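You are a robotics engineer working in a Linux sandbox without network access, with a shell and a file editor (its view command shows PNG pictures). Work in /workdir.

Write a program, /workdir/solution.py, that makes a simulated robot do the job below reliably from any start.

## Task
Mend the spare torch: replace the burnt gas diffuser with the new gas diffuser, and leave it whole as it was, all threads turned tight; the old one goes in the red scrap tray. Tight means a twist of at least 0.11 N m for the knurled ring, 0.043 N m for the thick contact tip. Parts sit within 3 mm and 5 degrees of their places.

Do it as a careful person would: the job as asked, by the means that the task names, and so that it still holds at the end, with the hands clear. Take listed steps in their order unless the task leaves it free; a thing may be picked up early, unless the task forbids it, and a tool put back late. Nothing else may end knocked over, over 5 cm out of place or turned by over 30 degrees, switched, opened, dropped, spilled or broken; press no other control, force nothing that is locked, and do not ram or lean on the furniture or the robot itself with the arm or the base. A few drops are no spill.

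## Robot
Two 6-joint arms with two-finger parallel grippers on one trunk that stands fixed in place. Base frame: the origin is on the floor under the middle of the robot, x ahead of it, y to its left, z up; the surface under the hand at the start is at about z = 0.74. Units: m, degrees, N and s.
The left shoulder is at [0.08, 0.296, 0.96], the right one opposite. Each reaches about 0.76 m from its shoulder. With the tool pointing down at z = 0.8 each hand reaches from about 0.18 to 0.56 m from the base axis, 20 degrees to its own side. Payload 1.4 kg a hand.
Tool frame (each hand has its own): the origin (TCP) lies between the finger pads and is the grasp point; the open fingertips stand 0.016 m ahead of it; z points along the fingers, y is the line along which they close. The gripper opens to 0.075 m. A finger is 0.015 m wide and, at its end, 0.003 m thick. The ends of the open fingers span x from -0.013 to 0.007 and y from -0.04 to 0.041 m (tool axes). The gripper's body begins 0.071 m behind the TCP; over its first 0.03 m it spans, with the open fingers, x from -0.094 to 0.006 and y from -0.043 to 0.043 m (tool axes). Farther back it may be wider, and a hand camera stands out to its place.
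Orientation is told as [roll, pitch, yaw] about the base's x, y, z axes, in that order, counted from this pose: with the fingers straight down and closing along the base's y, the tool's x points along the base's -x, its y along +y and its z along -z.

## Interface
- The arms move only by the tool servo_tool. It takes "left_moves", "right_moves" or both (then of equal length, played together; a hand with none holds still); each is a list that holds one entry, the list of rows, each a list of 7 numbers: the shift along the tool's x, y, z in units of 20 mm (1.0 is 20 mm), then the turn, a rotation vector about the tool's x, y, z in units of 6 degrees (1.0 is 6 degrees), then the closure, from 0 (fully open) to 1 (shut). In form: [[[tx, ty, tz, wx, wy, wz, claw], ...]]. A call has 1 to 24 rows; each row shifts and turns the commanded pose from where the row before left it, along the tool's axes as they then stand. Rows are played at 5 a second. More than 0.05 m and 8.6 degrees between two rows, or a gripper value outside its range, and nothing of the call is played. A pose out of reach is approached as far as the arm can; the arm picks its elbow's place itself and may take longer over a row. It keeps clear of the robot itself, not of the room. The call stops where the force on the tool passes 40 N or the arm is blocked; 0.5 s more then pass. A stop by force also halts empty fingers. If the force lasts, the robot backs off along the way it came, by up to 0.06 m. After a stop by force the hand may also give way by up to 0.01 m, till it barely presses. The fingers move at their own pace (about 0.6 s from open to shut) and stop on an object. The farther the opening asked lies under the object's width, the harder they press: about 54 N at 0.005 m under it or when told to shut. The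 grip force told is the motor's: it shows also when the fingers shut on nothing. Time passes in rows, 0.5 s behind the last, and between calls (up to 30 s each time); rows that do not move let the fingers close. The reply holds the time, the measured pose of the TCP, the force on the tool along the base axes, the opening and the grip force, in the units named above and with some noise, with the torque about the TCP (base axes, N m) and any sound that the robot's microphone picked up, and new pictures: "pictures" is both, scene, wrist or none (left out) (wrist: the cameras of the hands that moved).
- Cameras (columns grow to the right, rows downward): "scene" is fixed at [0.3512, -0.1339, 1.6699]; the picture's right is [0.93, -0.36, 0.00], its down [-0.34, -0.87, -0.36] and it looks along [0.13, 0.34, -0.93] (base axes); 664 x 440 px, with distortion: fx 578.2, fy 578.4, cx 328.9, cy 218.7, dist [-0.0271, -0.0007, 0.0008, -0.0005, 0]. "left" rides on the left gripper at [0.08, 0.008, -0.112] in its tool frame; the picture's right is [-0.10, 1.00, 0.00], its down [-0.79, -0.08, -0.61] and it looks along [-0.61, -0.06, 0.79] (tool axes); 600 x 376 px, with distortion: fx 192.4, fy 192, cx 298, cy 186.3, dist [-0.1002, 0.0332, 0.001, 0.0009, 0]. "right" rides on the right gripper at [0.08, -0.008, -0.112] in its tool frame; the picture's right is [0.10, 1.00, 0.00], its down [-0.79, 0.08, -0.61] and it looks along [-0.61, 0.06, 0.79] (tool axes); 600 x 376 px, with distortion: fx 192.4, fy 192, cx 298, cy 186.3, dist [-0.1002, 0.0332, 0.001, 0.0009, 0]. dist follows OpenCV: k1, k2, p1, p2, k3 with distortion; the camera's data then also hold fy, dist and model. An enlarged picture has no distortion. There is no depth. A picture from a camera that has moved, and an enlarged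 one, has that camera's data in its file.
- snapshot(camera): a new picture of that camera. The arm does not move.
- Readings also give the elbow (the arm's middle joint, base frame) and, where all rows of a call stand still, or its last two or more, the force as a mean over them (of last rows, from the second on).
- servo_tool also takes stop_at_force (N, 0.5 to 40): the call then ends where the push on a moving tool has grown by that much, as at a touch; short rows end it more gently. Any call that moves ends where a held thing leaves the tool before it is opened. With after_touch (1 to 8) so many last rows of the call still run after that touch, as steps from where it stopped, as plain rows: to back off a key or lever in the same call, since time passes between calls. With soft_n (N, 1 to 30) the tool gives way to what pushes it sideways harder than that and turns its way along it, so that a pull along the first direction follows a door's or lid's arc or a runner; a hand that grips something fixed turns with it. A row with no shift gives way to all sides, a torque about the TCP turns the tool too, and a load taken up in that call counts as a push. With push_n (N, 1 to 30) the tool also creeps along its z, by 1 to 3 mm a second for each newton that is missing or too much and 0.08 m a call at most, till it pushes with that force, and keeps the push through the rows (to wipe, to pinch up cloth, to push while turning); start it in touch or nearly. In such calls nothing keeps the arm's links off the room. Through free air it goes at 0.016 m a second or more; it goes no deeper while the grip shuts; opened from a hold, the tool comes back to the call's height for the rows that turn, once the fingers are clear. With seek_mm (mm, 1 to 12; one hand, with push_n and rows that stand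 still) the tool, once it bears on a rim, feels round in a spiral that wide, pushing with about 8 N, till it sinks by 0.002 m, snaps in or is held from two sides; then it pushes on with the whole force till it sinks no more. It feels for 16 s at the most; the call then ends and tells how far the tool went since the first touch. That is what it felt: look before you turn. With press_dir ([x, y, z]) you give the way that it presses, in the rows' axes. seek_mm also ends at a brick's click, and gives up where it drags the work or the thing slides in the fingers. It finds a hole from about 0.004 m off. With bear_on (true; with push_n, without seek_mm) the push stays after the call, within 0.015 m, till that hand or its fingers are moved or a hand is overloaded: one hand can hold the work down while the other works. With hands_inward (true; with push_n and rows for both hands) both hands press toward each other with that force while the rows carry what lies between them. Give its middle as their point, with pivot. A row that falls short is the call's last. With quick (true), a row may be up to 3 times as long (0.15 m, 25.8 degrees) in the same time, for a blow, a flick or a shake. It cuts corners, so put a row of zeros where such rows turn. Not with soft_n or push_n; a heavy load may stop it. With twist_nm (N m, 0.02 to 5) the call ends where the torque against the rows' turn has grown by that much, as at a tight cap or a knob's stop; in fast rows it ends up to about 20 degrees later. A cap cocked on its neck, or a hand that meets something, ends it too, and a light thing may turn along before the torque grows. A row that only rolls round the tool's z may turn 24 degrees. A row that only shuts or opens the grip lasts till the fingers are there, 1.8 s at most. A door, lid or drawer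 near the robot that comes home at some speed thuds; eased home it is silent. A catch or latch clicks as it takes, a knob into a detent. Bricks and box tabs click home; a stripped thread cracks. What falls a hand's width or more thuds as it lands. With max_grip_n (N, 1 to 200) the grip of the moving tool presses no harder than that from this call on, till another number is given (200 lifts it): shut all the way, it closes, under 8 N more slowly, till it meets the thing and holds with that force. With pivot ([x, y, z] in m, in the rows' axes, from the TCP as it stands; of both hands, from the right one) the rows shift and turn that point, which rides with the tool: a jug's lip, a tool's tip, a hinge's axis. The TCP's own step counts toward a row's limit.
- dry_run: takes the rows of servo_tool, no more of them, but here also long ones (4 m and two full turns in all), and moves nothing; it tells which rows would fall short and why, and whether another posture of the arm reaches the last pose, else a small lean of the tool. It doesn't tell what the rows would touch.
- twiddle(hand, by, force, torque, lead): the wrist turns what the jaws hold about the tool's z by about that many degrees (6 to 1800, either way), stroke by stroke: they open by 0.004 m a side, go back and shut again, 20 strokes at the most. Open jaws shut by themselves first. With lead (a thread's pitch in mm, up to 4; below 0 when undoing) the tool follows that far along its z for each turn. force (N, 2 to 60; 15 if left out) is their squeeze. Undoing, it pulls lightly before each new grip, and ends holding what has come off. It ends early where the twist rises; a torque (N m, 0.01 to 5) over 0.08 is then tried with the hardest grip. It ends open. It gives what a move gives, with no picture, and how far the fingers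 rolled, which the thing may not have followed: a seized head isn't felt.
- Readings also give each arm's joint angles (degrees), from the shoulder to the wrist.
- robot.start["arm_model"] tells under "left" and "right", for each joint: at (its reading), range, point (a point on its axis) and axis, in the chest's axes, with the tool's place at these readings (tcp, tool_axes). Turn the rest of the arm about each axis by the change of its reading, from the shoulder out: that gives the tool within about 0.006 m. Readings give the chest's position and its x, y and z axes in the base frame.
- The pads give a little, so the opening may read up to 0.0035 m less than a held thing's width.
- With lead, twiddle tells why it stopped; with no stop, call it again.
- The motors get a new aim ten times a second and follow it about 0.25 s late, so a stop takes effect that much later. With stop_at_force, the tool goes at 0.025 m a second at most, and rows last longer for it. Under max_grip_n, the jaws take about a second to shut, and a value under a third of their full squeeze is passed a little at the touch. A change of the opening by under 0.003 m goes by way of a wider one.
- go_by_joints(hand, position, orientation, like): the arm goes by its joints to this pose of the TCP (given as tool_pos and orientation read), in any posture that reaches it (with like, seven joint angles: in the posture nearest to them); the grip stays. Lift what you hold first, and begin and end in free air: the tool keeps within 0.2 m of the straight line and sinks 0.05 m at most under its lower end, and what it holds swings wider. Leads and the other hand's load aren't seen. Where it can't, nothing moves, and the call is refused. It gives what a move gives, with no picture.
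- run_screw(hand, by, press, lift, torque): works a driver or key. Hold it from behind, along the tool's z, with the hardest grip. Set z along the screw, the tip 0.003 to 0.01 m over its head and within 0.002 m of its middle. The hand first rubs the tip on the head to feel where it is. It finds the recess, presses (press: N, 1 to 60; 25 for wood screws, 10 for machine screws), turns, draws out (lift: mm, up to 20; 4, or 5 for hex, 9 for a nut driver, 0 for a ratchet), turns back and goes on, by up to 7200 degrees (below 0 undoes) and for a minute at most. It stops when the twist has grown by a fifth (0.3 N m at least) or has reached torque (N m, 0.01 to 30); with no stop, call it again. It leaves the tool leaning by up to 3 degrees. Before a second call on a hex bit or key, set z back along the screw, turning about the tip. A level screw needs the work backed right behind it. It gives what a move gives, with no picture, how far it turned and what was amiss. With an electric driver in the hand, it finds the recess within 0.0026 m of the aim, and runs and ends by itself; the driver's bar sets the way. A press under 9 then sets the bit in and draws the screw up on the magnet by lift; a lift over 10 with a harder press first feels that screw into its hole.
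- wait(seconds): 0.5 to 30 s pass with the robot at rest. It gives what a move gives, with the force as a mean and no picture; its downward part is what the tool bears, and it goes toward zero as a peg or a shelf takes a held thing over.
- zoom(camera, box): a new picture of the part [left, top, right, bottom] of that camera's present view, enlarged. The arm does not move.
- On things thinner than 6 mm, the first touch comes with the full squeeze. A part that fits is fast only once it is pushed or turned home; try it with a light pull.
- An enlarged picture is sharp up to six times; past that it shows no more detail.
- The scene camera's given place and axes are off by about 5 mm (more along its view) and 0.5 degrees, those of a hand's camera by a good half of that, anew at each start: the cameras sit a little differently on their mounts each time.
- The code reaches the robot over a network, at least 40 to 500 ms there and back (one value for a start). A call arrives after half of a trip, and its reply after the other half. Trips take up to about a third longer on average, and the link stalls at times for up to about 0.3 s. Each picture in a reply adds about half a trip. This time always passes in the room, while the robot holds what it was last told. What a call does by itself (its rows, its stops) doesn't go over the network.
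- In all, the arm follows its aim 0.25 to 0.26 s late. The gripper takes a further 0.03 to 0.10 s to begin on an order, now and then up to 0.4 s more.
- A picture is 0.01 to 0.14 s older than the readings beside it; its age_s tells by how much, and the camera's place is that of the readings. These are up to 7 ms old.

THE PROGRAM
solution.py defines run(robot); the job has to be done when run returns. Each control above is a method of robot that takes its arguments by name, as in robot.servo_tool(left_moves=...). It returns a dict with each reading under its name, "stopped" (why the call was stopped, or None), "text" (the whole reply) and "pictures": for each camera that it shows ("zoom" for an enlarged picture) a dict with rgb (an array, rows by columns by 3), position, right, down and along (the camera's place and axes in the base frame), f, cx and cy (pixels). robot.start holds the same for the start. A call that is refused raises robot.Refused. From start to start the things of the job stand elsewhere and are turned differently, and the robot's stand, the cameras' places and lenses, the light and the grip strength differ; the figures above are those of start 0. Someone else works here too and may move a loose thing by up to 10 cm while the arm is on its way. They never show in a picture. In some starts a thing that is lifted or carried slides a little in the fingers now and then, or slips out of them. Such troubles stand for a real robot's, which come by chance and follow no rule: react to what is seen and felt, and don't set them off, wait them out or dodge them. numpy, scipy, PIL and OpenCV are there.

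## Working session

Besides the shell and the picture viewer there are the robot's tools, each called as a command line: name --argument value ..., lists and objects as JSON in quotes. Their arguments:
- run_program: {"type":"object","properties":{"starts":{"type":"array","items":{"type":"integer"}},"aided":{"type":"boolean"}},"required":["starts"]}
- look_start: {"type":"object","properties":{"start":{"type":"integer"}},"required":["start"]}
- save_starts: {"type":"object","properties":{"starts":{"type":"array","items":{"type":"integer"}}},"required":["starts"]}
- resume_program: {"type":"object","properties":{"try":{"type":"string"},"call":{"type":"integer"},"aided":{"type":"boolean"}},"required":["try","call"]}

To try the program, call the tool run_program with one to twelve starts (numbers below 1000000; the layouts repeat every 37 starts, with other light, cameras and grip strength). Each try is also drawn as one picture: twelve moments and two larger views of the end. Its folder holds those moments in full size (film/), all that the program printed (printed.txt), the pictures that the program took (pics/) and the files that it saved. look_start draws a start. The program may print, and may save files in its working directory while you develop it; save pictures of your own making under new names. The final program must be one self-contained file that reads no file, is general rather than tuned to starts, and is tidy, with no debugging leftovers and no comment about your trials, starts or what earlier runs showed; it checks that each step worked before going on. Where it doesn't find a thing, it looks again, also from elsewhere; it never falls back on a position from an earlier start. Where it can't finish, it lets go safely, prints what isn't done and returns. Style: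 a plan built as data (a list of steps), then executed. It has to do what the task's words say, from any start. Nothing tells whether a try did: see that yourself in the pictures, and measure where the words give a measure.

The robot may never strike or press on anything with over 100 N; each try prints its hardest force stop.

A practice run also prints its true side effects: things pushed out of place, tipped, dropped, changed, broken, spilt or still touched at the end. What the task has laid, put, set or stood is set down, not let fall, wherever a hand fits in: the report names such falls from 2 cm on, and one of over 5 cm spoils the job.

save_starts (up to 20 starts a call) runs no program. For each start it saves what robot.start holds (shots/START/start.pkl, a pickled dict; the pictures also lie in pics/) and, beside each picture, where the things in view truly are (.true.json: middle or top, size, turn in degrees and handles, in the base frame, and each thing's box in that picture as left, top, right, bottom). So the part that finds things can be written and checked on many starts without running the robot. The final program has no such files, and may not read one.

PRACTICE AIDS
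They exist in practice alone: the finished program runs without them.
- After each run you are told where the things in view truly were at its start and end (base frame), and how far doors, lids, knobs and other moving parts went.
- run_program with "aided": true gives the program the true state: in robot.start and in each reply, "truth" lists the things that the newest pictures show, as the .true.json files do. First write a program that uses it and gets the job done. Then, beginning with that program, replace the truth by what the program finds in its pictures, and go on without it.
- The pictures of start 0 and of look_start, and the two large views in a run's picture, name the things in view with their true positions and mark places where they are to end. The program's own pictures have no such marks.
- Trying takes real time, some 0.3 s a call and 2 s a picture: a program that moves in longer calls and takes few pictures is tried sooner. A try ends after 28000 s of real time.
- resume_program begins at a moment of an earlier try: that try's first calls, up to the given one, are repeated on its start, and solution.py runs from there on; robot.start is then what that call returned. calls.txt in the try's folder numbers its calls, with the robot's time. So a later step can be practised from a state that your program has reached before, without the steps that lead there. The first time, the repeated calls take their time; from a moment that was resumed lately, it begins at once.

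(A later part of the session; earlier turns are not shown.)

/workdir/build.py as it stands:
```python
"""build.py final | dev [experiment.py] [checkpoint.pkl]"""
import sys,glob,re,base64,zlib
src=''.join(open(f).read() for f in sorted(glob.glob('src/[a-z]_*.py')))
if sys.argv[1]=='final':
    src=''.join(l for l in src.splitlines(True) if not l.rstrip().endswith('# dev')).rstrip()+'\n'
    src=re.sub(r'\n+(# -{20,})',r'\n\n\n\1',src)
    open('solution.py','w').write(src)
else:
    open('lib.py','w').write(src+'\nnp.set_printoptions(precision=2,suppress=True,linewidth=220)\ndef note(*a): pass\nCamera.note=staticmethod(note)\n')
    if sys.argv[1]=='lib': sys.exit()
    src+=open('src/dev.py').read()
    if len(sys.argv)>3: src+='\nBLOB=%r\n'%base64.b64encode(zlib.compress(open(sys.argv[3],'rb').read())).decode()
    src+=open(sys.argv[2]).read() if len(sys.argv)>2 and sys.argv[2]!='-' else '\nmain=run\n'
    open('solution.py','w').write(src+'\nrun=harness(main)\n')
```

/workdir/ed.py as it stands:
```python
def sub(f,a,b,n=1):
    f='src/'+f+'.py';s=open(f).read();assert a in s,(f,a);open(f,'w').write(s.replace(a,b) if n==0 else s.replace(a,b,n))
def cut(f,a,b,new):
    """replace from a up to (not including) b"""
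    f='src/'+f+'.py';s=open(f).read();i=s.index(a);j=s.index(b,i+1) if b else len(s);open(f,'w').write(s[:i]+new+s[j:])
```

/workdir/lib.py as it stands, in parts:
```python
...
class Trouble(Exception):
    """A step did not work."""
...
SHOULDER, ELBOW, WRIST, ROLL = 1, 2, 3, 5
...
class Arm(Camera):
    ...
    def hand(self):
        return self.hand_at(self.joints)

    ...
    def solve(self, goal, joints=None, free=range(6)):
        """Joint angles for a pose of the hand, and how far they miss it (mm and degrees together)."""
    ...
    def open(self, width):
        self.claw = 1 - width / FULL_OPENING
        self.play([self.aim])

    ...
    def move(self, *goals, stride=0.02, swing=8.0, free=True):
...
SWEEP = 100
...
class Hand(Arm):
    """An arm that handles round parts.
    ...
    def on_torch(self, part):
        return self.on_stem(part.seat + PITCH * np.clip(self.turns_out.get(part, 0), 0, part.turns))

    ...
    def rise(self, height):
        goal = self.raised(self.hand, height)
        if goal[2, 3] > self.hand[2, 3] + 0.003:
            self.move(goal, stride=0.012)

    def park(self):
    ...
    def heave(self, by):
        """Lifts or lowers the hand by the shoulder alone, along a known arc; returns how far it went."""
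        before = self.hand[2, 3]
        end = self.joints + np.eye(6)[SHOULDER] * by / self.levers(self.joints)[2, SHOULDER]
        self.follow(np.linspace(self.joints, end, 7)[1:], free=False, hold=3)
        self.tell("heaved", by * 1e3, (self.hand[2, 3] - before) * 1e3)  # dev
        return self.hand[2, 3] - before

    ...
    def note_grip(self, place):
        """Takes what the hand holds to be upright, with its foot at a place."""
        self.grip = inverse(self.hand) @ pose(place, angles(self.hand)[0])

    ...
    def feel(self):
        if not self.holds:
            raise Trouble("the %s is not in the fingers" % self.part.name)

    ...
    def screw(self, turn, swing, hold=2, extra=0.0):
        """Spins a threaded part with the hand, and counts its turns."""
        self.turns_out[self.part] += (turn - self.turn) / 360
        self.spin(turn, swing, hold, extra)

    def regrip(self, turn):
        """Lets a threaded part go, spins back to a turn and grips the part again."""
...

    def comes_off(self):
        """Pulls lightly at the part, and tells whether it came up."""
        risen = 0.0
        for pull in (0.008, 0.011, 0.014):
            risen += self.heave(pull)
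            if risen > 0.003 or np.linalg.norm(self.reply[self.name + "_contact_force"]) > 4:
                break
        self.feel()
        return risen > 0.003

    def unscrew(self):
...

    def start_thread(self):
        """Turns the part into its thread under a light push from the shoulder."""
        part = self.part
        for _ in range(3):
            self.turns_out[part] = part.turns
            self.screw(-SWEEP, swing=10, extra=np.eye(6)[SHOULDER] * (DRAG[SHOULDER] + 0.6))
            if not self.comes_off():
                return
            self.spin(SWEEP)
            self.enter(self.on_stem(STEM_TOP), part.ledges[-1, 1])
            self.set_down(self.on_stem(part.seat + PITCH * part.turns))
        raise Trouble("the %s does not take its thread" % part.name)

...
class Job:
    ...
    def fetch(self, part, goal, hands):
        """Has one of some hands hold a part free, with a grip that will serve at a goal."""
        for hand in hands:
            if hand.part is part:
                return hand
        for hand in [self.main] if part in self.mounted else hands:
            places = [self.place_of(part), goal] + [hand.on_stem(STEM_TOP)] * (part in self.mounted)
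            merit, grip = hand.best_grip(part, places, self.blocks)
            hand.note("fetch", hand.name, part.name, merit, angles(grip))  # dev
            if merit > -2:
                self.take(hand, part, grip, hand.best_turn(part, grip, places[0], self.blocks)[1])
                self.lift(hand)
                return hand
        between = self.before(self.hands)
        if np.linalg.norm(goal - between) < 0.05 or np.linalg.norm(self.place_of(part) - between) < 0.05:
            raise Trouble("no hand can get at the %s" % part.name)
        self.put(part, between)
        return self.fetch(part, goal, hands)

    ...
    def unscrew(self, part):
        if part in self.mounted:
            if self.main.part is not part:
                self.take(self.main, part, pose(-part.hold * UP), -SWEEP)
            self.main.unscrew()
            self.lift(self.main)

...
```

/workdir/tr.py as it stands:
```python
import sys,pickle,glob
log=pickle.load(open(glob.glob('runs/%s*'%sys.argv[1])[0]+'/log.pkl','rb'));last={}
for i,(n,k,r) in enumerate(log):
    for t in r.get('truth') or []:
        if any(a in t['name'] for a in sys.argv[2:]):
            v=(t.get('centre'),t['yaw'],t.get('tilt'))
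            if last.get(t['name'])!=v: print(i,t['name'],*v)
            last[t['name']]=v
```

```bash
cd /workdir && awk '/STEP 10 /{f=1} f' runs/030_start113/dbg.txt | grep -v settle | sed 's/TROUBLE.*Trouble:/TROUBLE/' | cut -c1-200 | head -70; grep on_stem runs/030_*/dbg.txt | grep burnt | cut -c1-150
```

```text
#497 p132 860s STEP 10 start the contact tip in its thread
#497 p132 860s fetch left contact tip 10.7 [0. 8. 0.]
#501 p133 869s locate [138 27] [-0.04 -0.17 -0.2 0.01 0.03 -0.03 -0.01 -0.15 0.01] [-4.57 3.23 -2.59]
#503 p134 870s spot left contact tip [-17.84 135.95 4.01] [-18.25 136.15 4.01 0. 0. ] 0.705
#505 p135 873s locate [114 25] [0.04 -0.14 -0.21 -0.01 0.02 -0.07 -0. -0.07 0.01] [-4.59 3.08 -2.58]
#507 p136 876s locate [116 26] [-0.04 0.17 -0.01 0.02 0.01 0.07 -0. 0.01 0. ] [-4.59 3.02 -2.57]
#507 p136 876s approached 1.15 [-18.25 136.15 4.01] [-19. 136.1 16. -16.7 -7.9 0. ] foot [-19.03 136.13 3. ] [-1.2 0.1 0.9] 0 30.2 0.1
#510 p137 880s locate [118 28] [0.11 0.02 0. 0.04 -0.04 -0.02 -0.01 0.01 0.01] [-4.59 3.03 -2.57]
#510 p137 880s grasped [-19. 136.5 15.9 -16.7 -7.9 -0. ] foot [-18.25 136.15 4.01] [0.6 -0.3 -0.2] 0.02 11.6 24.2
#511 p137 882s slid [-17.84 135.95 22.01] [-19.9 136.8 34.3 -16.7 -7.7 0.1] foot [-19.15 136.55 22.41] [0.3 0.2 -2. ] 0 11.6 23.6
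#512 p138 882s locate [129 33] [-0.1 -0.12 0.04 -0.05 0.03 -0.02 -0.06 0.07 0.02] [-4.6 3.04 -2.56]
#513 p139 882s inspect contact tip [-0.8 -0.1 -11.9 0. 7.9 0. ] [-0.7 -0.1 -11.9 -0. 8.6 -0.2] 0.789 [-0.5 -0.2 -12.1 -0. 8.8 -0.2] 0.789
#517 p140 891s locate [112 72] [0.09 0.2 -0.08 0.03 -0. 0.05 -0.04 0.02 -0.11] [-4.67 3.11 -2.54]
#518 p141 891s inspect contact tip [-0.7 -0.1 -11.9 -0. 8.6 -0.2] [-1.2 0. -11.9 0. 9.4 0. ] 0.649 [-1.6 0.1 -11.3 0. 8.7 0. ] 0.667
#519 p141 894s slid [-4.7 3.13 97. ] [-6.1 4. 108.8 -30.7 -9.1 -0.1] foot [-5.42 3.65 96.85] [3.4 -1.8 -0.6] 0.02 11.5 31.6
#520 p142 894s locate [110 69] [-0.01 -0.04 0.03 0.01 -0.01 -0.06 -0.06 0.08 -0. ] [-4.7 3.13 -2.65]
#525 p143 904s locate [111 71] [0.12 -0. -0.04 -0.03 -0.03 0.03 -0.02 0.05 -0.02] [-4.77 3.21 -2.65]
#525 p143 904s approached 1.15 [-3.93 2.69 95. ] [-4.2 2.8 106.8 -30.6 -9.1 -0.1] foot [-3.6 2.4 94.89] [-0.2 0.2 -0.6] 0.02 11.5 31.5
#526 p143 907s heaved -10.9 -7.67 [-5.8 3.1 99.2 -30.6 -8.2 0. ] foot [-5.34 2.84 87.21] [-1.8 1.4 2. ] -0.02 11.5 31.8
#527 p144 907s locate [109 71] [0.12 0.3 0.05 0.01 0. 0.07 -0.07 -0.14 -0.01] [-4.79 3.26 -2.68]
#528 p144 909s slid [-4.85 3.12 80.93] [-5.3 3.6 99. -30.9 -9.5 0.1] foot [-4.56 3.28 87.04] [3.8 -2.4 2. ] 0.01 11.5 31.8
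#529 p144 912s spun -100 -0.799 [-2.2 4.5 99.7 -130.6 2.6 9.5] foot [0.39 4.47 88.02] [0.1 2. 1.8] 0.05 13.6 32.9
#530 p144 915s heaved 8 0.102 [-2. 4.7 99.8 -130.5 2.7 9.6] foot [0.62 4.72 88.13] [4.7 -2.9 -4.8] -0.02 13.6 33.1
#530 p144 915s TROUBLE the contact tip is not in the fingers
#537 p145 924s plate [4.5 3.7 0. ] [-4.22 2.97 -2.69]
#538 p146 924s on_stem scene contact tip [-5.5 3.13 86.94] 0.74 0.83
#538 p146 924s tray [5. -233. 56. 46. 28. 90.] True
#538 p146 924s fetch left contact tip 10.7 [0. 8. 0.]
#543 p147 934s locate [114 64] [0.64 0.25 -0.03 -0.01 0. -0.02 -0.55 0.27 -0.04] [-4.22 2.97 -2.69]
#545 p148 936s on_stem left contact tip [-6.11 4.33 88.92] 0.804 1
#547 p149 939s locate [107 71] [-0.33 -0.47 -0.12 -0.03 0.04 -0.01 -0.09 0.03 0.02] [-4.76 3.25 -2.73]
#552 p150 949s locate [107 71] [-0.04 0.35 0.19 -0. -0.02 0.03 -0.04 0.02 -0.02] [-4.85 3.27 -2.71]
#552 p150 949s approached 1.15 [-4.76 3.25 86.72] [-4.3 3.7 101.2 -31.1 -7.4 0.4] foot [-4.32 3.84 88.17] [-2.9 1.3 -1.4] 0.03 30 0
#555 p151 953s locate [107 71] [-0.03 0.03 0.03 -0.03 0.01 0.01 -0.03 -0.01 0.01] [-4.89 3.29 -2.73]
#555 p151 953s grasped [-4.5 3.2 101.5 -31.1 -7.5 0.3] foot [-4.76 3.25 86.72] [-1.1 0.6 -0.1] 0 11.2 26
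#556 p151 956s slid [-4.92 3.29 109. ] [-5. 3.3 102.8 -31.1 -7.4 0.2] foot [-5.27 3.35 87.98] [1.2 -0.4 -11.7] -0.03 11.2 26.3
#557 p152 956s locate [104 96] [-0.01 0.09 -0.37 0.04 0.07 0.05 -0.02 0.11 -0.04] [-4.92 3.29 -2.71]
#558 p153 956s inspect contact tip [-2.1 -0.2 -14.7 -0. 7.5 -0.3] [-2.7 0. -14.7 0. 9.5 0. ] 0.658 [-3.5 0.1 -13.4 -0. 8.4 -0. ] 0.702
#562 p154 962s locate [103 71] [-0.17 0.26 -0.17 0.04 0.11 0.02 -0.07 0.22 -0.03] [-4.94 3.4 -2.75]
#563 p155 962s inspect contact tip [-2.7 0. -14.7 0. 9.5 0. ] [-2.9 0. -14.7 -0. 10. -0. ] 0.649 [-3.6 0.1 -13.5 -0. 9.1 -0.1] 0.693
#564 p156 962s locate [104 68] [-0.01 0.13 -0.09 0.01 0.04 0.01 -0.07 0.18 -0.03] [-5.01 3.62 -2.79]
#571 p157 979s locate [107 87] [0.18 -0.07 -0.16 -0.01 -0.03 0.02 -0.12 0.08 -0.11] [-5.09 3.8 -2.82]
#578 p158 994s locate [107 73] [0.04 -0.12 -0.1 -0.01 -0.01 -0.04 -0.11 0.1 -0.05] [-5.21 3.88 -2.93]
#585 p159 1009s locate [107 71] [0.07 0.22 -0.07 0.04 0. -0.01 -0.09 0.05 -0.04] [-5.32 3.98 -2.98]
#592 p160 1024s locate [110 71] [-0.08 -0.16 -0.09 0.02 0. -0.08 -0.07 0.16 -0.01] [-5.41 4.03 -3.02]
#599 p161 1038s locate [107 71] [0.08 0.21 -0.17 0.01 0.03 0.12 -0.06 -0.02 -0.03] [-5.48 4.19 -3.03]
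#605 p161 1052s TROUBLE the left hand does not come to rest in its place
#610 p162 1060s locate [20 0] [0.23 -0.06 0.04 -0.04 -0.06 0.06 0. -0.01 0. ] [-5.55 4.17 -3.06]
#611 p163 1060s inspect contact tip [-2.9 0. -14.7 -0. 10. -0. ] [-6.9 0.1 -14.7 0. 10.3 0.1] 0.465 [-6.1 0.3 -14.5 0.1 8.5 0.3] 0.509
#612 p163 1065s slid [-17.3 135.6 18. ] [-31.8 94.5 94.3 -19.5 -11.4 -7.9] foot [-36.12 94.06 78.65] [-14.2 -3.3 30.8] -0.04 12.6 34
#613 p164 1065s locate [15 0] [0.18 -0. 0.03 -0.01 -0.06 0.01 0. -0. -0. ] [-5.54 4.16 -3.06]
#615 p164 1072s slid [-36.19 94.01 32. ] [-31.2 91.8 98.5 -19.5 -12.8 -8.8] foot [-35.22 91. 82.87] [-8.9 3.2 28.8] 0.04 12.7 32.6
#616 p164 1074s slid [-36.19 94.01 77.38] [-31.5 92.3 100.8 -19.6 -11.7 -8.6] foot [-35.73 91.65 85.22] [-6.2 -0.2 7.4] -0.01 12.7 33.1
#617 p164 1077s slid [-36.19 94.01 71.88] [-31.5 92.2 100.4 -19.6 -11.9 -8.5] foot [-35.63 91.58 84.78] [-3.2 -0.1 16.6] -0.03 12.7 33.1
#618 p164 1079s slid [-36.19 94.01 66.39] [-31.3 92.3 100.2 -19.6 -12.1 -8.5] foot [-35.47 91.58 84.52] [-3.6 -0.1 18.5] -0.05 12.7 32.7
#624 p165 1088s plate [-21.14 90.38 -30. ] [-33.83 91.59 -29.13]
#625 p166 1088s on_stem scene contact tip [-35.54 91.95 86.96] 0.82 0.837
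#625 p166 1088s tray [1.88 -183.87 56. 46. 28. 88.57] True
#625 p166 1088s fetch left contact tip 12 [0. -0. 0.]
#629 p167 1096s locate [93 20] [-7.95 -4.22 0.12 -0.06 0.05 1.97 -3.74 -0.29 -1. ] [-33.83 91.59 -29.13]
#631 p168 1097s on_stem left contact tip [-41.77 91.88 88.12] 0.769 0.998
#635 p169 1106s locate [88 20] [-0.13 -0.13 0.06 -0.03 0.01 0.11 -0.27 -0.04 0.04] [-37.57 91.3 -30.13]
#637 p170 1109s locate [88 17] [-0.31 -0.03 0.06 0. -0. -0.1 -0.15 0.08 -0.01] [-37.84 91.26 -30.09]
#637 p170 1109s approached 1.15 [-37.57 91.3 86.72] [-37.8 90.4 99.9 17. 0.3 -0.4] foot [-37.83 90.31 86.89] [-0.9 0.2 0.7] 0.02 29.8 0.1
#640 p171 1112s locate [89 10] [0.01 -0.1 0.06 -0.02 -0.03 0.02 -0.08 0.02 -0. ] [-37.99 91.34 -30.1 ]
#640 p171 1112s grasped [-38.5 93.1 99.6 17.1 0.3 0.2] foot [-37.57 91.3 86.72] [1.2 -0.6 0.2] -0.04 11.5 25.8
#641 p171 1115s slid [-38.07 91.36 109. ] [-41.4 94.9 101.2 17. 0.9 0.6] foot [-40.65 93.18 88.23] [-2. 0.2 -15.1] 0.02 11.2 31.9
#642 p172 1115s locate [89 2] [0.51 -0.04 0.01 -0.04 -0.16 -0.01 0.06 0.02 -0.02] [-38.07 91.36 -30.1 ]
#643 p173 1115s inspect contact tip [0.4 -2.1 -12.9 0. -0.3 -0.2] [-3.6 -0.1 -12.9 0. 1.4 0. ] 0.679 [-4. -0.1 -12.3 -0. 0.9 -0. ] 0.652
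#647 p174 1122s locate [93 8] [-0.48 0.17 -0.14 0.04 0.25 -0.01 0.01 -0.03 0.01] [-38.01 91.38 -30.12]
runs/030_start113/dbg.txt:#255 p69 472s on_stem left burnt diffuser [-3.8 3.25 52.83] 0.663 0.832
runs/030_start7/dbg.txt:#236 p65 418s on_stem left burnt diffuser [-0.93 1.32 52.43] 0.708 0.833
runs/030_start76/dbg.txt:#328 p83 615s on_stem left burnt diffuser [-1.38 1.65 52.2 ] 0.697 0.836
runs/030_start81/dbg.txt:#234 p65 400s on_stem left burnt diffuser [-2.14 2.47 52.23] 0.665 0.826
```

```bash
cd /workdir && for s in 7 81; do awk '/STEP 6 /{f=1} /STEP 7 /{f=0} f' runs/030_start$s/dbg.txt | grep -v "settle\|locate" | sed 's/TROUBLE.*Trouble:/TROUBLE/' | cut -c1-170 | head -28; done
```

```text
#230 p63 404s STEP 6 put the burnt diffuser in the scrap tray
#230 p63 404s fetch left burnt diffuser -inf [0. -0. 0.]
#230 p63 404s fetch left burnt diffuser 10.7 [0. 8. 0.]
#236 p65 418s on_stem left burnt diffuser [-0.93 1.32 52.43] 0.708 0.833
#241 p67 426s approached 1.15 [-1.58 1.77 53. ] [-2.3 1.4 59. -30.6 -8.2 -0.1] foot [-2.31 1.4 53.04] [0.6 -0.5 -0. ] -0.02 38.6 0.1
#244 p68 429s grasped [-2. 1.2 59. -30.6 -8.3 -0. ] foot [-1.58 1.77 53. ] [0.9 -0.4 -0.3] 0.02 19.3 20.1
#245 p68 434s slid [-1.81 1.8 109. ] [0.4 1.5 121.1 -30.5 -9. -0.1] foot [0.81 1.93 115.02] [1.7 -0.6 -1.2] -0.03 19.3 20.4
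#247 p70 434s inspect burnt diffuser [-0.8 0.6 -6. 0. 8.3 0. ] [-0.9 0.1 -6. 0. 9.5 0.2] 0.511 [-0.9 0.1 -6. 0. 9.5 0.1] 0.538
#251 p72 440s inspect burnt diffuser [-0.9 0.1 -6. 0. 9.5 0.2] [-0.9 0.1 -6. -0. 9.4 -0.3] 0.55 [-1. 0.1 -5.9 -0. 9.3 -0.2] 0.533
#252 p72 443s slid [-140. -50. -8.] [-139.6 -49.6 1. -46. -9.7 0.2] foot [-139.47 -49.58 -5.08] [0.4 -0.1 1.2] -0.01 19.3 20.1
#253 p72 445s slid [-140. -50. -10.43] [-139.9 -50.6 -2.6 -46.1 -9.4 0.2] foot [-139.78 -50.58 -8.6 ] [-2.2 2.7 1. ] 0.01 19.3 19.8
#254 p72 447s slid [-140. -50. -15.79] [-138.5 -50.9 -4. -46. -9.8 0.1] foot [-138.39 -50.94 -10.03] [-0.8 1.4 6.1] 0.02 19.3 19.7
#259 p74 451s spot left burnt diffuser [-138.39 -50.94 -10. ] [-139.06 -51.27 -9.98 -0.01 -0.01] 0.648
#259 p74 451s fetch left burnt diffuser -inf [0. -0. 0.]
#259 p74 451s fetch right burnt diffuser 12 [0. -0. 0.]
#266 p75 469s mount [-0.43 -1.84 1.46 -0.14 0.2 0.18]
#274 p78 485s errors [0.12 0.12 0.5 3.02 1.24 -2.65 0. 1.58 0.18 3.93 9.99 -0. 0. -0. -0. -0. -0.04 0.01 0.01 0. 0.01 0.01 -0.82 0.35 -0. 0. -0.91]
#279 p80 492s spot right burnt diffuser [-139.06 -51.27 -9.98] [-131.94 -50.78 -9.98 0. -0. ] 0.0486
#279 p80 492s TROUBLE the burnt diffuser is not where it was
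#283 p81 499s plate [4.5 3.7 0. ] [-0.89 1.19 -0.94]
#284 p82 499s make_out scene burnt diffuser [-139.06 -51.27 -9.98] [-139.06 -51.27 1.02] [0. 0. 1.] 0
#285 p83 499s make_out scene burnt diffuser [15. 0. 11.8] [2.81 0.63 22.8 ] [0. -0. 1.] 0.617
#286 p84 499s make_out scene burnt diffuser [15. -1.5 11.8] [3.06 0.58 22.8 ] [-0. -0. 1.] 0.613
#287 p85 499s make_out scene burnt diffuser [-150. -111. -10.] [-149.64 -111.04 1. ] [-0. -0. 1.] 0.918
#287 p85 499s tray [48.28 -186.96 46. 56. 28. 8.13] False
#287 p85 499s fetch left burnt diffuser -inf [0. -0. 0.]
#287 p85 499s fetch right burnt diffuser 10.5 [0. -0. 0.]
#294 p87 525s spot right burnt diffuser [-149.64 -111.04 -10. ] [-149.58 -109.5 -9.99 -0.01 0.01] 0.703
#228 p63 388s STEP 6 put the burnt diffuser in the scrap tray
#228 p63 388s fetch left burnt diffuser -inf [0. -0. 0.]
#228 p63 388s fetch left burnt diffuser 10.7 [0. 8. 0.]
#234 p65 400s on_stem left burnt diffuser [-2.14 2.47 52.23] 0.665 0.826
#238 p67 406s approached 1.15 [-2.8 2.76 53. ] [-2.6 3. 58.2 -30.3 -7.7 0.2] foot [-2.61 3.01 52.23] [-2.7 2.1 0.1] -0.05 38.8 0
#241 p68 409s grasped [-2.7 3.4 58.2 -30.3 -7.7 0.1] foot [-2.8 2.76 53. ] [0.6 -0.3 0. ] 0 19.5 19.2
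#242 p68 413s slid [-3.05 3.06 109. ] [-1.4 2.5 117.9 -30.3 -8.3 0.2] foot [-1.46 1.82 112.75] [-0.2 -0.2 -1.9] 0.01 19.5 19.8
#244 p70 413s inspect burnt diffuser [-0.4 -0.6 -5.2 -0. 7.7 -0.1] [-0. -0. -5.1 0. 8.9 0.2] 0.5 [-0.2 0. -4.9 0.1 8.7 0.4] 0.489
#248 p72 419s inspect burnt diffuser [-0. -0. -5.1 0. 8.9 0.2] [0.1 -0. -5.1 -0. 7.1 -0.3] 0.483 [0.1 -0. -5.1 -0. 7. -0.3] 0.478
#249 p72 422s slid [-140. -40. -8.] [-142. -37.9 -2.8 -44.8 -6.8 0.1] foot [-141.46 -38.44 -7.93] [-2.4 2.9 0.8] -0.03 19.5 19.6
#250 p72 424s slid [-140. -40. -13.16] [-142.4 -37.7 -4. -44.9 -6.7 0.3] foot [-141.93 -38.24 -9.08] [-1.3 1.3 4.4] -0.04 19.5 19.9
#255 p74 427s spot left burnt diffuser [-141.93 -38.24 -10. ] [-141.49 -38.27 -9.97 -0. -0. ] 0.636
#255 p74 427s fetch left burnt diffuser -inf [0. -0. 0.]
#255 p74 427s fetch right burnt diffuser 11.7 [0. 2. 0.]
#262 p75 445s mount [-0.9 -1.2 4.36 0.13 0.02 -0.12]
#270 p78 460s errors [-0.02 0.23 0.39 2.84 1.32 -2.73 0. 1.72 0.11 4.2 9.94 0. -0.01 -0.01 -0.01 -0.01 0.02 -0.01 0.02 0. 0.01 0.06 -0.73 0.43 -0. 0. -1.65]
#275 p80 467s spot right burnt diffuser [-141.49 -38.27 -9.97] [-133.64 -32.56 -9.97 0. -0. ] 0.0642
#275 p80 467s TROUBLE the burnt diffuser is not where it was
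#279 p81 474s plate [4.5 3.7 0. ] [-2.47 2.13 -1.71]
#280 p82 474s make_out scene burnt diffuser [-141.49 -38.27 -9.97] [-141.49 -38.27 1.03] [0. 0. 1.] 0
#281 p83 474s make_out scene burnt diffuser [-115.5 261. -10. ] [-102.34 263.26 0.92] [-0.65 0.76 -0. ] 0.483
#282 p84 474s make_out scene burnt diffuser [-115.5 261. -10. ] [-105.21 261.07 10.58] [-0.65 0.76 -0. ] 0.469
#283 p85 474s make_out scene burnt diffuser [-186. -79.5 -10. ] [-185.74 -79.21 1. ] [0. -0. 1.] 0.962
#283 p85 474s tray [51.18 -186.13 46. 56. 28. 8.97] False
#283 p85 474s fetch left burnt diffuser -inf [0. -0. 0.]
#283 p85 474s fetch right burnt diffuser 12 [0. -0. 0.]
#290 p87 499s spot right burnt diffuser [-185.74 -79.21 -10. ] [-186.05 -77.35 -9.98 0. -0. ] 0.649
#299 p89 516s approached 1.15 [-186.05 -77.35 -9.98] [-185.2 -76.9 -3.3 43. 0.8 -0.1] foot [-185.22 -76.94 -9.32] [1. 1.3 -0.2] 0 39.1 0.1
```

```bash
cd /workdir && python3 - <<'E'
import glob,re,numpy as np
V=lambda l:[np.array(x.split(),float) for x in re.findall(r'\[([^\]]*)\]',l)]
d=[]
for f in glob.glob('runs/02[5-7]_*/dbg.txt'):
    L=open(f).readlines()
    for i,l in enumerate(L[:-2]):
        if ' slid ' in l and 'TROUBLE' not in l and ' inspect ' in L[i+2] and ' locate ' in L[i+1]:
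            v=V(l);d.append((round(v[0][2]-v[2][2],1),f[5:-8],l.split()[0],L[i+2].split()[4]))
d.sort();print(len(d),d[:5],d[-12:])
E
```

```text
298 [(np.float64(-3.1), '027_start2', '#253', 'knurled'), (np.float64(-2.9), '027_start78', '#287', 'knurled'), (np.float64(-2.8), '027_start81', '#265', 'burnt'), (np.float64(-2.2), '026_start49', '#294', 'knurled'), (np.float64(-2.1), '025_start43', '#115', 'contact')] [(np.float64(8.9), '027_start81', '#47', 'nozzle'), (np.float64(9.0), '025_start44', '#148', 'contact'), (np.float64(9.2), '027_start81', '#156', 'contact'), (np.float64(9.3), '027_start113', '#303', 'new'), (np.float64(9.5), '025_start38', '#35', 'nozzle'), (np.float64(9.6), '025_start46', '#59', 'nozzle'), (np.float64(9.9), '026_start40', '#240', 'new'), (np.float64(9.9), '026_start56', '#35', 'nozzle'), (np.float64(10.0), '025_start39', '#120', 'contact'), (np.float64(10.0), '026_start50', '#35', 'nozzle'), (np.float64(10.4), '027_start78', '#253', 'new'), (np.float64(13.7), '027_start113', '#36', 'nozzle')]
```

```bash
cd /workdir && python3 - <<'E'
from ed import *
sub('e_hand','''        if goal[2, 3] > self.hand[2, 3] + 0.003:
            self.move(goal, stride=0.012)
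''','''        for leeway in (0.003, 0.012):
            if goal[2, 3] > self.hand[2, 3] + leeway:
                self.move(goal, stride=0.012)
        if goal[2, 3] > self.hand[2, 3] + 0.014:
            raise Trouble("something holds the %s hand down" % self.name)
''')
sub('f_job','''with a grip that will serve at a goal."""
''','''with a grip that will serve at a goal."""
        if part.turns:
            self.unscrew(part)
''')
E
awk '/STEP 2 /{f=1} /STEP 3 /{f=0} f' runs/030_start76/dbg.txt | grep  "heaved\|TROUBLE" | sed 's/TROUBLE.*Trouble:/TROUBLE/' | cut -c1-170; python3 tr.py 030_start76 "contact tip" 2>/dev/null | awk '$1>100 && $1<200' | tail -30
```

```text
#110 p32 204s heaved 8 1 [-0.2 5.2 101. 69.6 0.4 -7.1] foot [-1.63 2.24 87.89] [5.9 -3.7 -2.4] 0.02 11.5 29.2
#121 p34 226s heaved 8 0.904 [-0.5 2.8 100.6 -30.7 -7.5 0.4] foot [-1.5 2.22 87.9 ] [2.4 -1.2 -4. ] 0 11.1 27.7
#123 p34 232s heaved 8 0.808 [-0.3 4. 100.2 69.5 2. -7.1] foot [-1.13 2.59 87.81] [2.3 -1.1 -3.8] -0.01 11.1 27.1
#130 p35 245s heaved 8 0.798 [1.5 2. 102.7 -30.6 -8. 0.2] foot [-1.35 2.45 87.79] [4.7 -2.8 -3. ] 0.04 11.2 31.4
#132 p35 251s heaved 8 0.692 [-0.2 5.5 101.9 69.1 1.9 -7.1] foot [-1.77 2.27 87.7 ] [2.2 -1.2 -3.5] -0.03 11.2 31.5
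#141 p37 267s heaved 8 0.751 [-0.2 1.6 102.1 -30.7 -7.8 0.1] foot [-1.88 1.29 87.75] [4. -2.3 -2.8] -0.03 11.6 31.9
#143 p37 273s heaved 8 1.08 [-0.7 4.4 101.9 69.2 1.9 -7.2] foot [-1.7 1.76 88.08] [5.6 -3.3 -2. ] -0.03 11.6 31.2
#154 p39 294s heaved 8 0.657 [-1.2 1.4 102.8 -31. -7.8 0.2] foot [-2.29 1.2 87.66] [3.7 -1.8 -3.1] -0.01 11.1 31.5
#156 p39 300s heaved 8 0.845 [-1.3 3.5 102.8 68.9 2. -7.3] foot [-2.06 1.65 87.85] [3.4 -1.8 -3.1] 0 11.1 32.3
#166 p41 320s heaved 8 0.944 [-0.7 2.1 102. -30.7 -8.1 0.2] foot [-1.83 1.46 87.94] [2.2 -1.3 -4. ] 0.01 11.5 28
#168 p41 325s heaved 8 0.679 [-1.1 3. 101.5 69.3 2. -7.6] foot [-1.96 1.45 87.68] [5.7 -2.9 -3.3] -0.01 11.5 27.7
#178 p43 345s heaved 8 0.575 [-0.7 2.5 101.8 -30.8 -8.5 -0.1] foot [-1.89 2.34 87.57] [3.9 -2.3 -3. ] -0.02 11.2 28.1
#180 p43 350s heaved 8 0.633 [-1.2 3.2 101.4 69.1 2.1 -8. ] foot [-1.62 2.18 87.63] [5.2 -2.9 -3. ] 0.01 11.1 27.4
#189 p45 367s heaved 8 0.756 [0.4 1.6 102.6 -30.8 -8.2 -0. ] foot [-1.73 2. 87.75] [2.8 -1.5 -4. ] -0.01 11.3 30.9
#191 p45 372s heaved 8 0.523 [-0.9 4.5 102. 69.2 2. -7.4] foot [-1.99 1.42 87.53] [3.5 -2.1 -3.8] 0.03 11.3 31.4
#198 p47 384s TROUBLE the contact tip does not come off its thread
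#223 p53 424s heaved 8 0.654 [-1.5 2.2 100.8 -30.8 -6.9 -0.2] foot [-1.27 2.02 87.65] [2.1 -0.9 -1. ] 0 11.5 32.3
#224 p53 426s heaved 11 0.471 [-1.6 2.3 101.2 -30.8 -6.9 -0.2] foot [-1.36 2.1 88.13] [5.1 -2.5 -0.2] 0.01 11.5 31.9
#226 p53 432s heaved 8 0.726 [-1.4 1.6 101.1 69.2 1.8 -6.7] foot [-1.15 1.61 87.73] [2.1 -1.2 -2.8] 0.01 11.5 31.7
#227 p53 434s heaved 11 9.84 [0.2 0.4 111. 69.1 1.9 -7.9] foot [0.61 0.24 97.58] [2. -1.3 -1.7] 0.03 11.5 32
140 thick contact tip [0.499, 0.052, 0.857] 157.0 8
141 thick contact tip [0.499, 0.052, 0.858] 157.0 8
142 thick contact tip [0.499, 0.052, 0.857] -103.0 7
143 thick contact tip [0.499, 0.052, 0.858] -103.0 7
145 thick contact tip [0.5, 0.051, 0.856] -105.0 0
146 thick contact tip [0.5, 0.051, 0.856] -107.0 0
152 thick contact tip [0.5, 0.052, 0.856] -104.0 7
153 thick contact tip [0.499, 0.052, 0.857] -3.0 9
155 thick contact tip [0.499, 0.052, 0.857] 97.0 7
156 thick contact tip [0.499, 0.052, 0.858] 97.0 7
158 thick contact tip [0.5, 0.051, 0.856] 97.0 0
162 thick contact tip [0.5, 0.051, 0.856] 96.0 0
164 thick contact tip [0.499, 0.052, 0.856] 95.0 7
165 thick contact tip [0.499, 0.052, 0.857] -164.0 8
166 thick contact tip [0.499, 0.052, 0.858] -164.0 8
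167 thick contact tip [0.499, 0.052, 0.857] -64.0 8
168 thick contact tip [0.499, 0.052, 0.858] -64.0 8
170 thick contact tip [0.5, 0.051, 0.856] -58.0 0
176 thick contact tip [0.499, 0.052, 0.857] -54.0 8
177 thick contact tip [0.499, 0.052, 0.858] 46.0 7
179 thick contact tip [0.499, 0.052, 0.857] 146.0 8
180 thick contact tip [0.499, 0.052, 0.858] 146.0 8
182 thick contact tip [0.5, 0.051, 0.856] 162.0 0
187 thick contact tip [0.5, 0.052, 0.857] 163.0 7
188 thick contact tip [0.499, 0.052, 0.857] -96.0 8
189 thick contact tip [0.499, 0.052, 0.858] -95.0 8
190 thick contact tip [0.499, 0.052, 0.857] 5.0 8
193 thick contact tip [0.5, 0.051, 0.856] 8.0 0
198 thick contact tip [0.499, 0.052, 0.857] 7.0 7
199 thick contact tip [0.499, 0.052, 0.856] 7.0 7
```

```bash
cd /workdir && python3 - <<'E'
from ed import *
cut('e_hand','    def comes_off','    def start_thread','''    def comes_off(self, force=4.0):
        """Pulls lightly at the part, and tells whether it came up."""
        risen = 0.0
        for pull in (0.008, 0.011, 0.014):
            risen += self.heave(pull)
            if risen > 0.003 or np.linalg.norm(self.reply[self.name + "_contact_force"]) > force:
                break
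        self.feel()
        return risen > 0.003

    def unscrew(self):
        """Turns the part out stroke by stroke; past the thread's end, a firmer pull frees one that is cocked."""
        part = self.part
        for _ in range(14):
            self.screw(SWEEP, swing=16)
            self.note_grip(self.on_torch(part))
            past = self.turns_out[part] - part.turns
            if past > -0.5 and self.comes_off(8 if past > 0.5 else 4):
                return
            self.regrip(-SWEEP)
        raise Trouble("the %s does not come off its thread" % part.name)

''')
E
cat > e20.py <<'E'

# forced troubles in start_thread (once per part) plus short reach
def _reaches(self, goal):
    joints, miss = self.solve(goal, self.chain.home)
    return (52 if np.hypot(*goal[:2,3])<0.05 else 36) < joints[ELBOW] < 150 and joints[WRIST] < 80 and miss < 4
Hand.reaches=_reaches
_st=Hand.start_thread; DONE=set()
def st(self):
    _st(self)
    if self.part not in DONE:
        DONE.add(self.part); raise Trouble("forced")
Hand.start_thread=st
_ph=Hand.press_home
def ph(self):
    r=_ph(self)
    if self.part not in DONE:
        DONE.add(self.part); raise Trouble("forced")
    return r
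Hand.press_home=ph
main=run
E
python3 build.py dev e20.py
```

```text
(no output)
```

run_program --starts '[76,113,38,52]' --aided true

```text
start 76: the program ran to its end; ended at 1635 s after 915 calls; force stops 0; side effects: none; picture: runs/031_start76/film.png
truly, at the start (base frame, m): new gas diffuser middle [0.566, -0.071, 0.761], turned -139.0 degrees; thick contact tip middle [0.502, 0.05, 0.852], turned -90.0 degrees; copper nozzle middle [0.502, 0.05, 0.831], turned -90.0 degrees; scrap top [0.51, -0.185, 0.754], turned -90.0 degrees; spare torch neck middle [0.555, 0.05, 0.795], turned -90.0 degrees; red scrap tray middle [0.51, -0.185, 0.762], turned -90.0 degrees; torch parts board middle [0.57, 0.05, 0.751], turned -90.0 degrees
truly, at the end (base frame, m): thick contact tip middle [0.481, 0.062, 0.852], turned 99.0 degrees; copper nozzle middle [0.482, 0.062, 0.831], turned -83.0 degrees; burnt gas diffuser middle [0.505, -0.185, 0.765], turned -136.0 degrees; scrap top [0.509, -0.185, 0.754], turned -90.0 degrees
Could not start the knurled ring on its thread yet: forced.
Could not start the contact tip in its thread yet: forced.
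Could not press the nozzle on yet: forced.
The torch is mended.

start 113: the program ran to its end; ended at 1627 s after 853 calls; force stops 0; side effects: tn neck was pushed out of place; picture: runs/031_start113/film.png
truly, at the start (base frame, m): new gas diffuser middle [0.566, -0.071, 0.761], turned -139.0 degrees; thick contact tip middle [0.502, 0.05, 0.852], turned -90.0 degrees; copper nozzle middle [0.502, 0.05, 0.831], turned -90.0 degrees; scrap top [0.51, -0.185, 0.754], turned -90.0 degrees; red scrap tray middle [0.51, -0.185, 0.762], turned -90.0 degrees; spare torch neck middle [0.555, 0.05, 0.795], turned -90.0 degrees; torch parts board middle [0.57, 0.05, 0.751], turned -90.0 degrees
truly, at the end (base frame, m): new gas diffuser middle [0.451, 0.07, 0.813], turned -158.0 degrees; knurled ring middle [0.45, 0.071, 0.83], turned 88.0 degrees; thick contact tip middle [0.45, 0.071, 0.854], turned -98.0 degrees; copper nozzle middle [0.36, 0.307, 0.783], turned -36.0 degrees; burnt gas diffuser middle [0.508, -0.183, 0.765], turned -144.0 degrees; scrap top [0.51, -0.185, 0.754], turned -90.0 degrees
Could not pull the nozzle off yet: a move ended early (stopped in row 21 (left hand): the held thing left the tool; the commanded pose is now the measured one).
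Could not pull the nozzle off yet: a move ended early (stopped in row 14 (left hand): the held thing left the tool; the commanded pose is now the measured one).
Could not stand the contact tip in its holder yet: a move ended early (stopped in row 23 (left hand): the held thing left the tool; the commanded pose is now the measured one).
Could not start the knurled ring on its thread yet: forced.
Could not start the contact tip in its thread yet: forced.
Could not start the contact tip in its thread yet: the contact tip is not where it was.
Could not start the contact tip in its thread yet: the contact tip is not where it was.
Could not start the contact tip in its thread yet: the contact tip is not where it was.
Could not start the contact tip in its thread yet: the contact tip is not where it was.
Could not start the contact tip in its thread yet: the contact tip is not where it was.
Not done: start the contact tip in its thread; tighten the contact tip; press the nozzle on; see that the burnt diffuser is still in the tray; take the hands clear.

start 38: the program ran to its end; ended at 1749 s after 948 calls; force stops 0; side effects: none; picture: runs/031_start38/film.png
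truly, at the start (base frame, m): new gas diffuser middle [0.379, 0.052, 0.751], turned 153.0 degrees; thick contact tip middle [0.452, 0.1, 0.852], turned -90.0 degrees; copper nozzle middle [0.452, 0.1, 0.831], turned -90.0 degrees; scrap top [0.46, -0.135, 0.754], turned -90.0 degrees; spare torch neck middle [0.505, 0.1, 0.795], turned -90.0 degrees; red scrap tray middle [0.46, -0.135, 0.762], turned -90.0 degrees; torch parts board middle [0.52, 0.1, 0.751], turned -90.0 degrees
truly, at the end (base frame, m): new gas diffuser middle [0.41, 0.113, 0.813], turned 115.0 degrees; thick contact tip middle [0.409, 0.114, 0.851], turned -36.0 degrees; copper nozzle middle [0.411, 0.114, 0.83], turned -134.0 degrees; burnt gas diffuser middle [0.461, -0.139, 0.765], turned -111.0 degrees; scrap top [0.461, -0.135, 0.754], turned -90.0 degrees
Could not start the knurled ring on its thread yet: forced.
Could not start the contact tip in its thread yet: forced.
Could not press the nozzle on yet: forced.
Could not press the nozzle on yet: the left hand does not come to rest in its place.
The torch is mended.

start 52: the program ran to its end; ended at 1416 s after 919 calls; force stops 0; side effects: none; picture: runs/031_start52/film.png
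truly, at the start (base frame, m): new gas diffuser middle [0.418, 0.226, 0.751], turned -128.0 degrees; thick contact tip middle [0.502, 0.2, 0.852], turned -90.0 degrees; copper nozzle middle [0.502, 0.2, 0.831], turned -90.0 degrees; scrap top [0.51, -0.035, 0.754], turned -90.0 degrees; red scrap tray middle [0.51, -0.035, 0.762], turned -90.0 degrees; spare torch neck middle [0.555, 0.2, 0.795], turned -90.0 degrees; torch parts board middle [0.57, 0.2, 0.751], turned -90.0 degrees
truly, at the end (base frame, m): new gas diffuser middle [0.471, 0.202, 0.813], turned -129.0 degrees; thick contact tip middle [0.47, 0.203, 0.851], turned -29.0 degrees; copper nozzle middle [0.472, 0.202, 0.83], turned -130.0 degrees; burnt gas diffuser middle [0.511, -0.038, 0.765], turned -113.0 degrees; scrap top [0.511, -0.035, 0.754], turned -90.0 degrees
Could not start the knurled ring on its thread yet: forced.
Could not start the contact tip in its thread yet: forced.
Could not press the nozzle on yet: the left hand does not come to rest in its place.
Could not press the nozzle on yet: forced.
The torch is mended.
```

```bash
cd /workdir && awk '/STEP 10 /{f=1} f' runs/031_start113/dbg.txt | grep -v settle | sed 's/TROUBLE.*Trouble:/TROUBLE/' | cut -c1-170 | awk '/forced/{f=1} f' | head -24; echo;  awk '/STEP 12 /{f=1} f' runs/031_start52/dbg.txt | grep -v "settle" | sed 's/TROUBLE.*Trouble:/TROUBLE/' | cut -c1-170 | awk '{print} /TROUBLE/{exit}' | tail -22
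```

```text
#764 p206 1463s TROUBLE forced
#768 p206 1471s slid [-43.5 20.98 43.8 ] [-51.4 21.4 95.3 -130.7 -0.7 -1.1] foot [-51.2 21.86 83.9 ] [-4.8 1.9 18.3] -0.05 11.7 34.6
#769 p206 1474s slid [-43.5 20.98 78.24] [-48.6 20.6 98.1 -130.7 -0.7 -1.6] foot [-48.45 21.04 86.75] [-8.2 3.2 1. ] 0.03 11.6 33.1
#770 p206 1476s slid [-43.5 20.98 72.58] [-49.1 20.4 97.7 -130.7 -0.7 -1.6] foot [-48.96 20.92 86.34] [-3.7 -0.4 8.2] -0.03 11.6 33.2
#771 p206 1478s slid [-43.5 20.98 66.91] [-49.4 20.6 97.1 -130.7 -0.7 -1.7] foot [-49.26 21.14 85.8 ] [-2.8 -1.2 11.6] 0 11.6 33.8
#777 p207 1487s plate [-29.3 21.47 -24. ] [-48.93 20.6 -15.13]
#778 p208 1487s on_stem scene contact tip [-51.82 23.4 86.18] 0.43 0.525
#779 p209 1487s make_out scene contact tip [-49.26 21.14 0. ] [-41.79 23.2 19. ] [-0. -0. 1.] 0.55
#779 p209 1487s tray [5.75 -235.09 46. 56. 28. 2.39] True
#779 p209 1487s fetch left contact tip 7.67 [0. 26. 0.]
#784 p210 1500s locate [90 35] [0.12 -0.49 0.11 -0.01 -0.11 0.15 -0.17 0.15 0.29] [-48.93 20.6 -15.13]
#786 p211 1501s spot left contact tip [-41.79 23.2 11.8 ] [-34.01 20.36 11.8 -0. 0. ] 0.276
#786 p211 1501s TROUBLE the contact tip is not where it was
#790 p212 1508s plate [-29.3 21.47 -24. ] [-48.95 20.59 -15.12]
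#791 p213 1508s on_stem scene contact tip [-51.3 22.85 86.31] 0.4 0.506
#792 p214 1508s make_out scene contact tip [-41.79 23.2 11.8 ] [-44.31 25.24 30.8 ] [-0. -0. 1.] 0.52
#793 p215 1508s make_out scene contact tip [7.5 -232.5 0. ] [5.43 -231.69 19. ] [0. 0. 1.] 0.462
#794 p216 1508s make_out scene contact tip [10.5 -240. 0. ] [5.02 -232.31 19. ] [-0. 0. 1.] 0.434
#795 p217 1508s make_out scene contact tip [-141. 259.5 -10. ] [-141.54 259.25 9. ] [-0. -0. 1.] 0.24
#796 p218 1508s make_out scene contact tip [-39. 7.5 11.8] [-43.46 11.23 30.8 ] [-0. -0. 1.] 0.58
#796 p218 1508s tray [7. -233. 56. 46. 28. 90.] True
#796 p218 1508s fetch left contact tip 7 [0. 30. 0.]
#801 p219 1532s locate [128 48] [-0.87 -0.55 0.07 -0.11 -0.01 -0.25 0.15 -0.92 0.17] [-48.95 20.59 -15.12]
#803 p220 1534s spot left contact tip [-43.46 11.23 11.8 ] [-39.06 15.41 11.8 -0. 0. ] 0.211

#650 p161 950s locate [52 12] [-0.08 -0. -0. 0.01 0.03 -0.02 -0.01 -0. 0. ] [-30.46 3.32 -0.38]
#651 p162 950s inspect nozzle [-3.2 -0.5 -28.6 -0. 7.8 -0.2] [-3.2 -0.1 -28.6 -0. 7.7 -0. ] 0.786 [-2.7 -0.1 -29.8 -0. 8.9 -0.1] 0.838
#655 p163 960s locate [132 69] [-0.21 -0.23 -0.01 -0.05 0.06 0.04 -0.13 0.21 -0.01] [-30.47 3.32 -0.37]
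#656 p164 960s inspect nozzle [-3.2 -0.1 -28.6 -0. 7.7 -0. ] [-3.1 -0.1 -28.6 -0. 7.7 -0.1] 0.806 [-2.6 -0.2 -29.8 -0. 8.9 -0.1] 0.832
#657 p164 963s slid [-30.6 3.53 127. ] [-33.1 3.7 154.4 -15.5 -7.3 0.1] foot [-32.52 3.47 125.62] [2.1 -0.4 -0.3] -0.04 27.8 32.2
#658 p165 963s locate [129 68] [0.1 -0.01 0.05 -0.01 -0.05 0.01 -0.09 0.02 -0. ] [-30.6 3.53 -0.38]
#658 p165 963s approached 1 [-29.98 3.39 125. ] [-32.8 3.8 154.6 -15.5 -7.4 0.1] foot [-32.23 3.53 125.79] [2.1 -0.4 -0.3] -0.04 27.8 32.2
#659 p165 965s heaved -11.8 -11 [-34.2 4. 143.6 -15.5 -5.8 0.1] foot [-34.39 3.95 114.82] [-0.9 0. -0.8] 0.02 27.8 33.3
#660 p166 965s locate [127 65] [-0.23 -0.04 -0.02 -0.03 0.09 0.04 -0.03 -0.03 -0.01] [-30.69 3.54 -0.39]
#661 p166 968s slid [-30.71 3.51 93. ] [-34.3 4.3 120.1 -15.4 -6.9 0. ] foot [-33.95 4.08 91.29] [4. -0.8 -1.5] 0 27.8 32.5
#662 p167 968s locate [119 57] [-0.02 -0.04 0.21 0.02 -0.03 -0.06 -0.04 0.05 0.07] [-30.71 3.51 -0.4 ]
#666 p168 975s locate [118 63] [-0.01 0.18 0.05 0.05 0. -0.02 -0.01 -0.02 -0.02] [-30.75 3.55 -0.33]
#666 p168 975s approached 1.15 [-29.77 3.3 91. ] [-31.3 4. 118.2 -15.4 -7.4 0.2] foot [-30.72 3.77 89.45] [-2.4 0.1 -0.7] -0.02 27.8 33.1
#667 p168 977s heaved -9.45 -8.55 [-33.3 3.8 109.7 -15.6 -6.2 0.2] foot [-33.26 3.74 80.89] [-1.8 0.3 -0.8] 0.03 27.8 32.5
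#668 p169 977s locate [116 63] [-0.11 0.21 -0.01 -0.01 0.06 0.16 -0. -0.07 -0.04] [-30.76 3.53 -0.35]
#669 p170 977s locate [116 62] [-0.02 0.1 0.01 -0.01 0.02 0.04 -0.01 -0.01 0.01] [-30.76 3.46 -0.38]
#676 p171 994s locate [119 62] [0.04 -0.34 0.03 -0.06 -0.03 -0.11 0. 0.13 0.05] [-30.77 3.45 -0.38]
#683 p172 1005s locate [118 63] [0.04 0.16 0.08 -0.01 -0.02 0.13 -0. -0.1 -0.05] [-30.77 3.58 -0.32]
#690 p173 1019s locate [118 65] [-0. 0.11 0.07 -0. -0.01 0.04 0.01 -0.07 -0.02] [-30.77 3.48 -0.37]
#697 p174 1032s locate [118 64] [-0.1 0.26 0.05 0.06 0.03 0.01 0.01 -0.04 -0. ] [-30.76 3.42 -0.39]
#704 p175 1047s locate [117 63] [0. -0.01 0.12 -0.04 -0.02 0.05 0.03 -0.07 -0.01] [-30.75 3.38 -0.4 ]
#710 p175 1057s TROUBLE the left hand does not come to rest in its place
```

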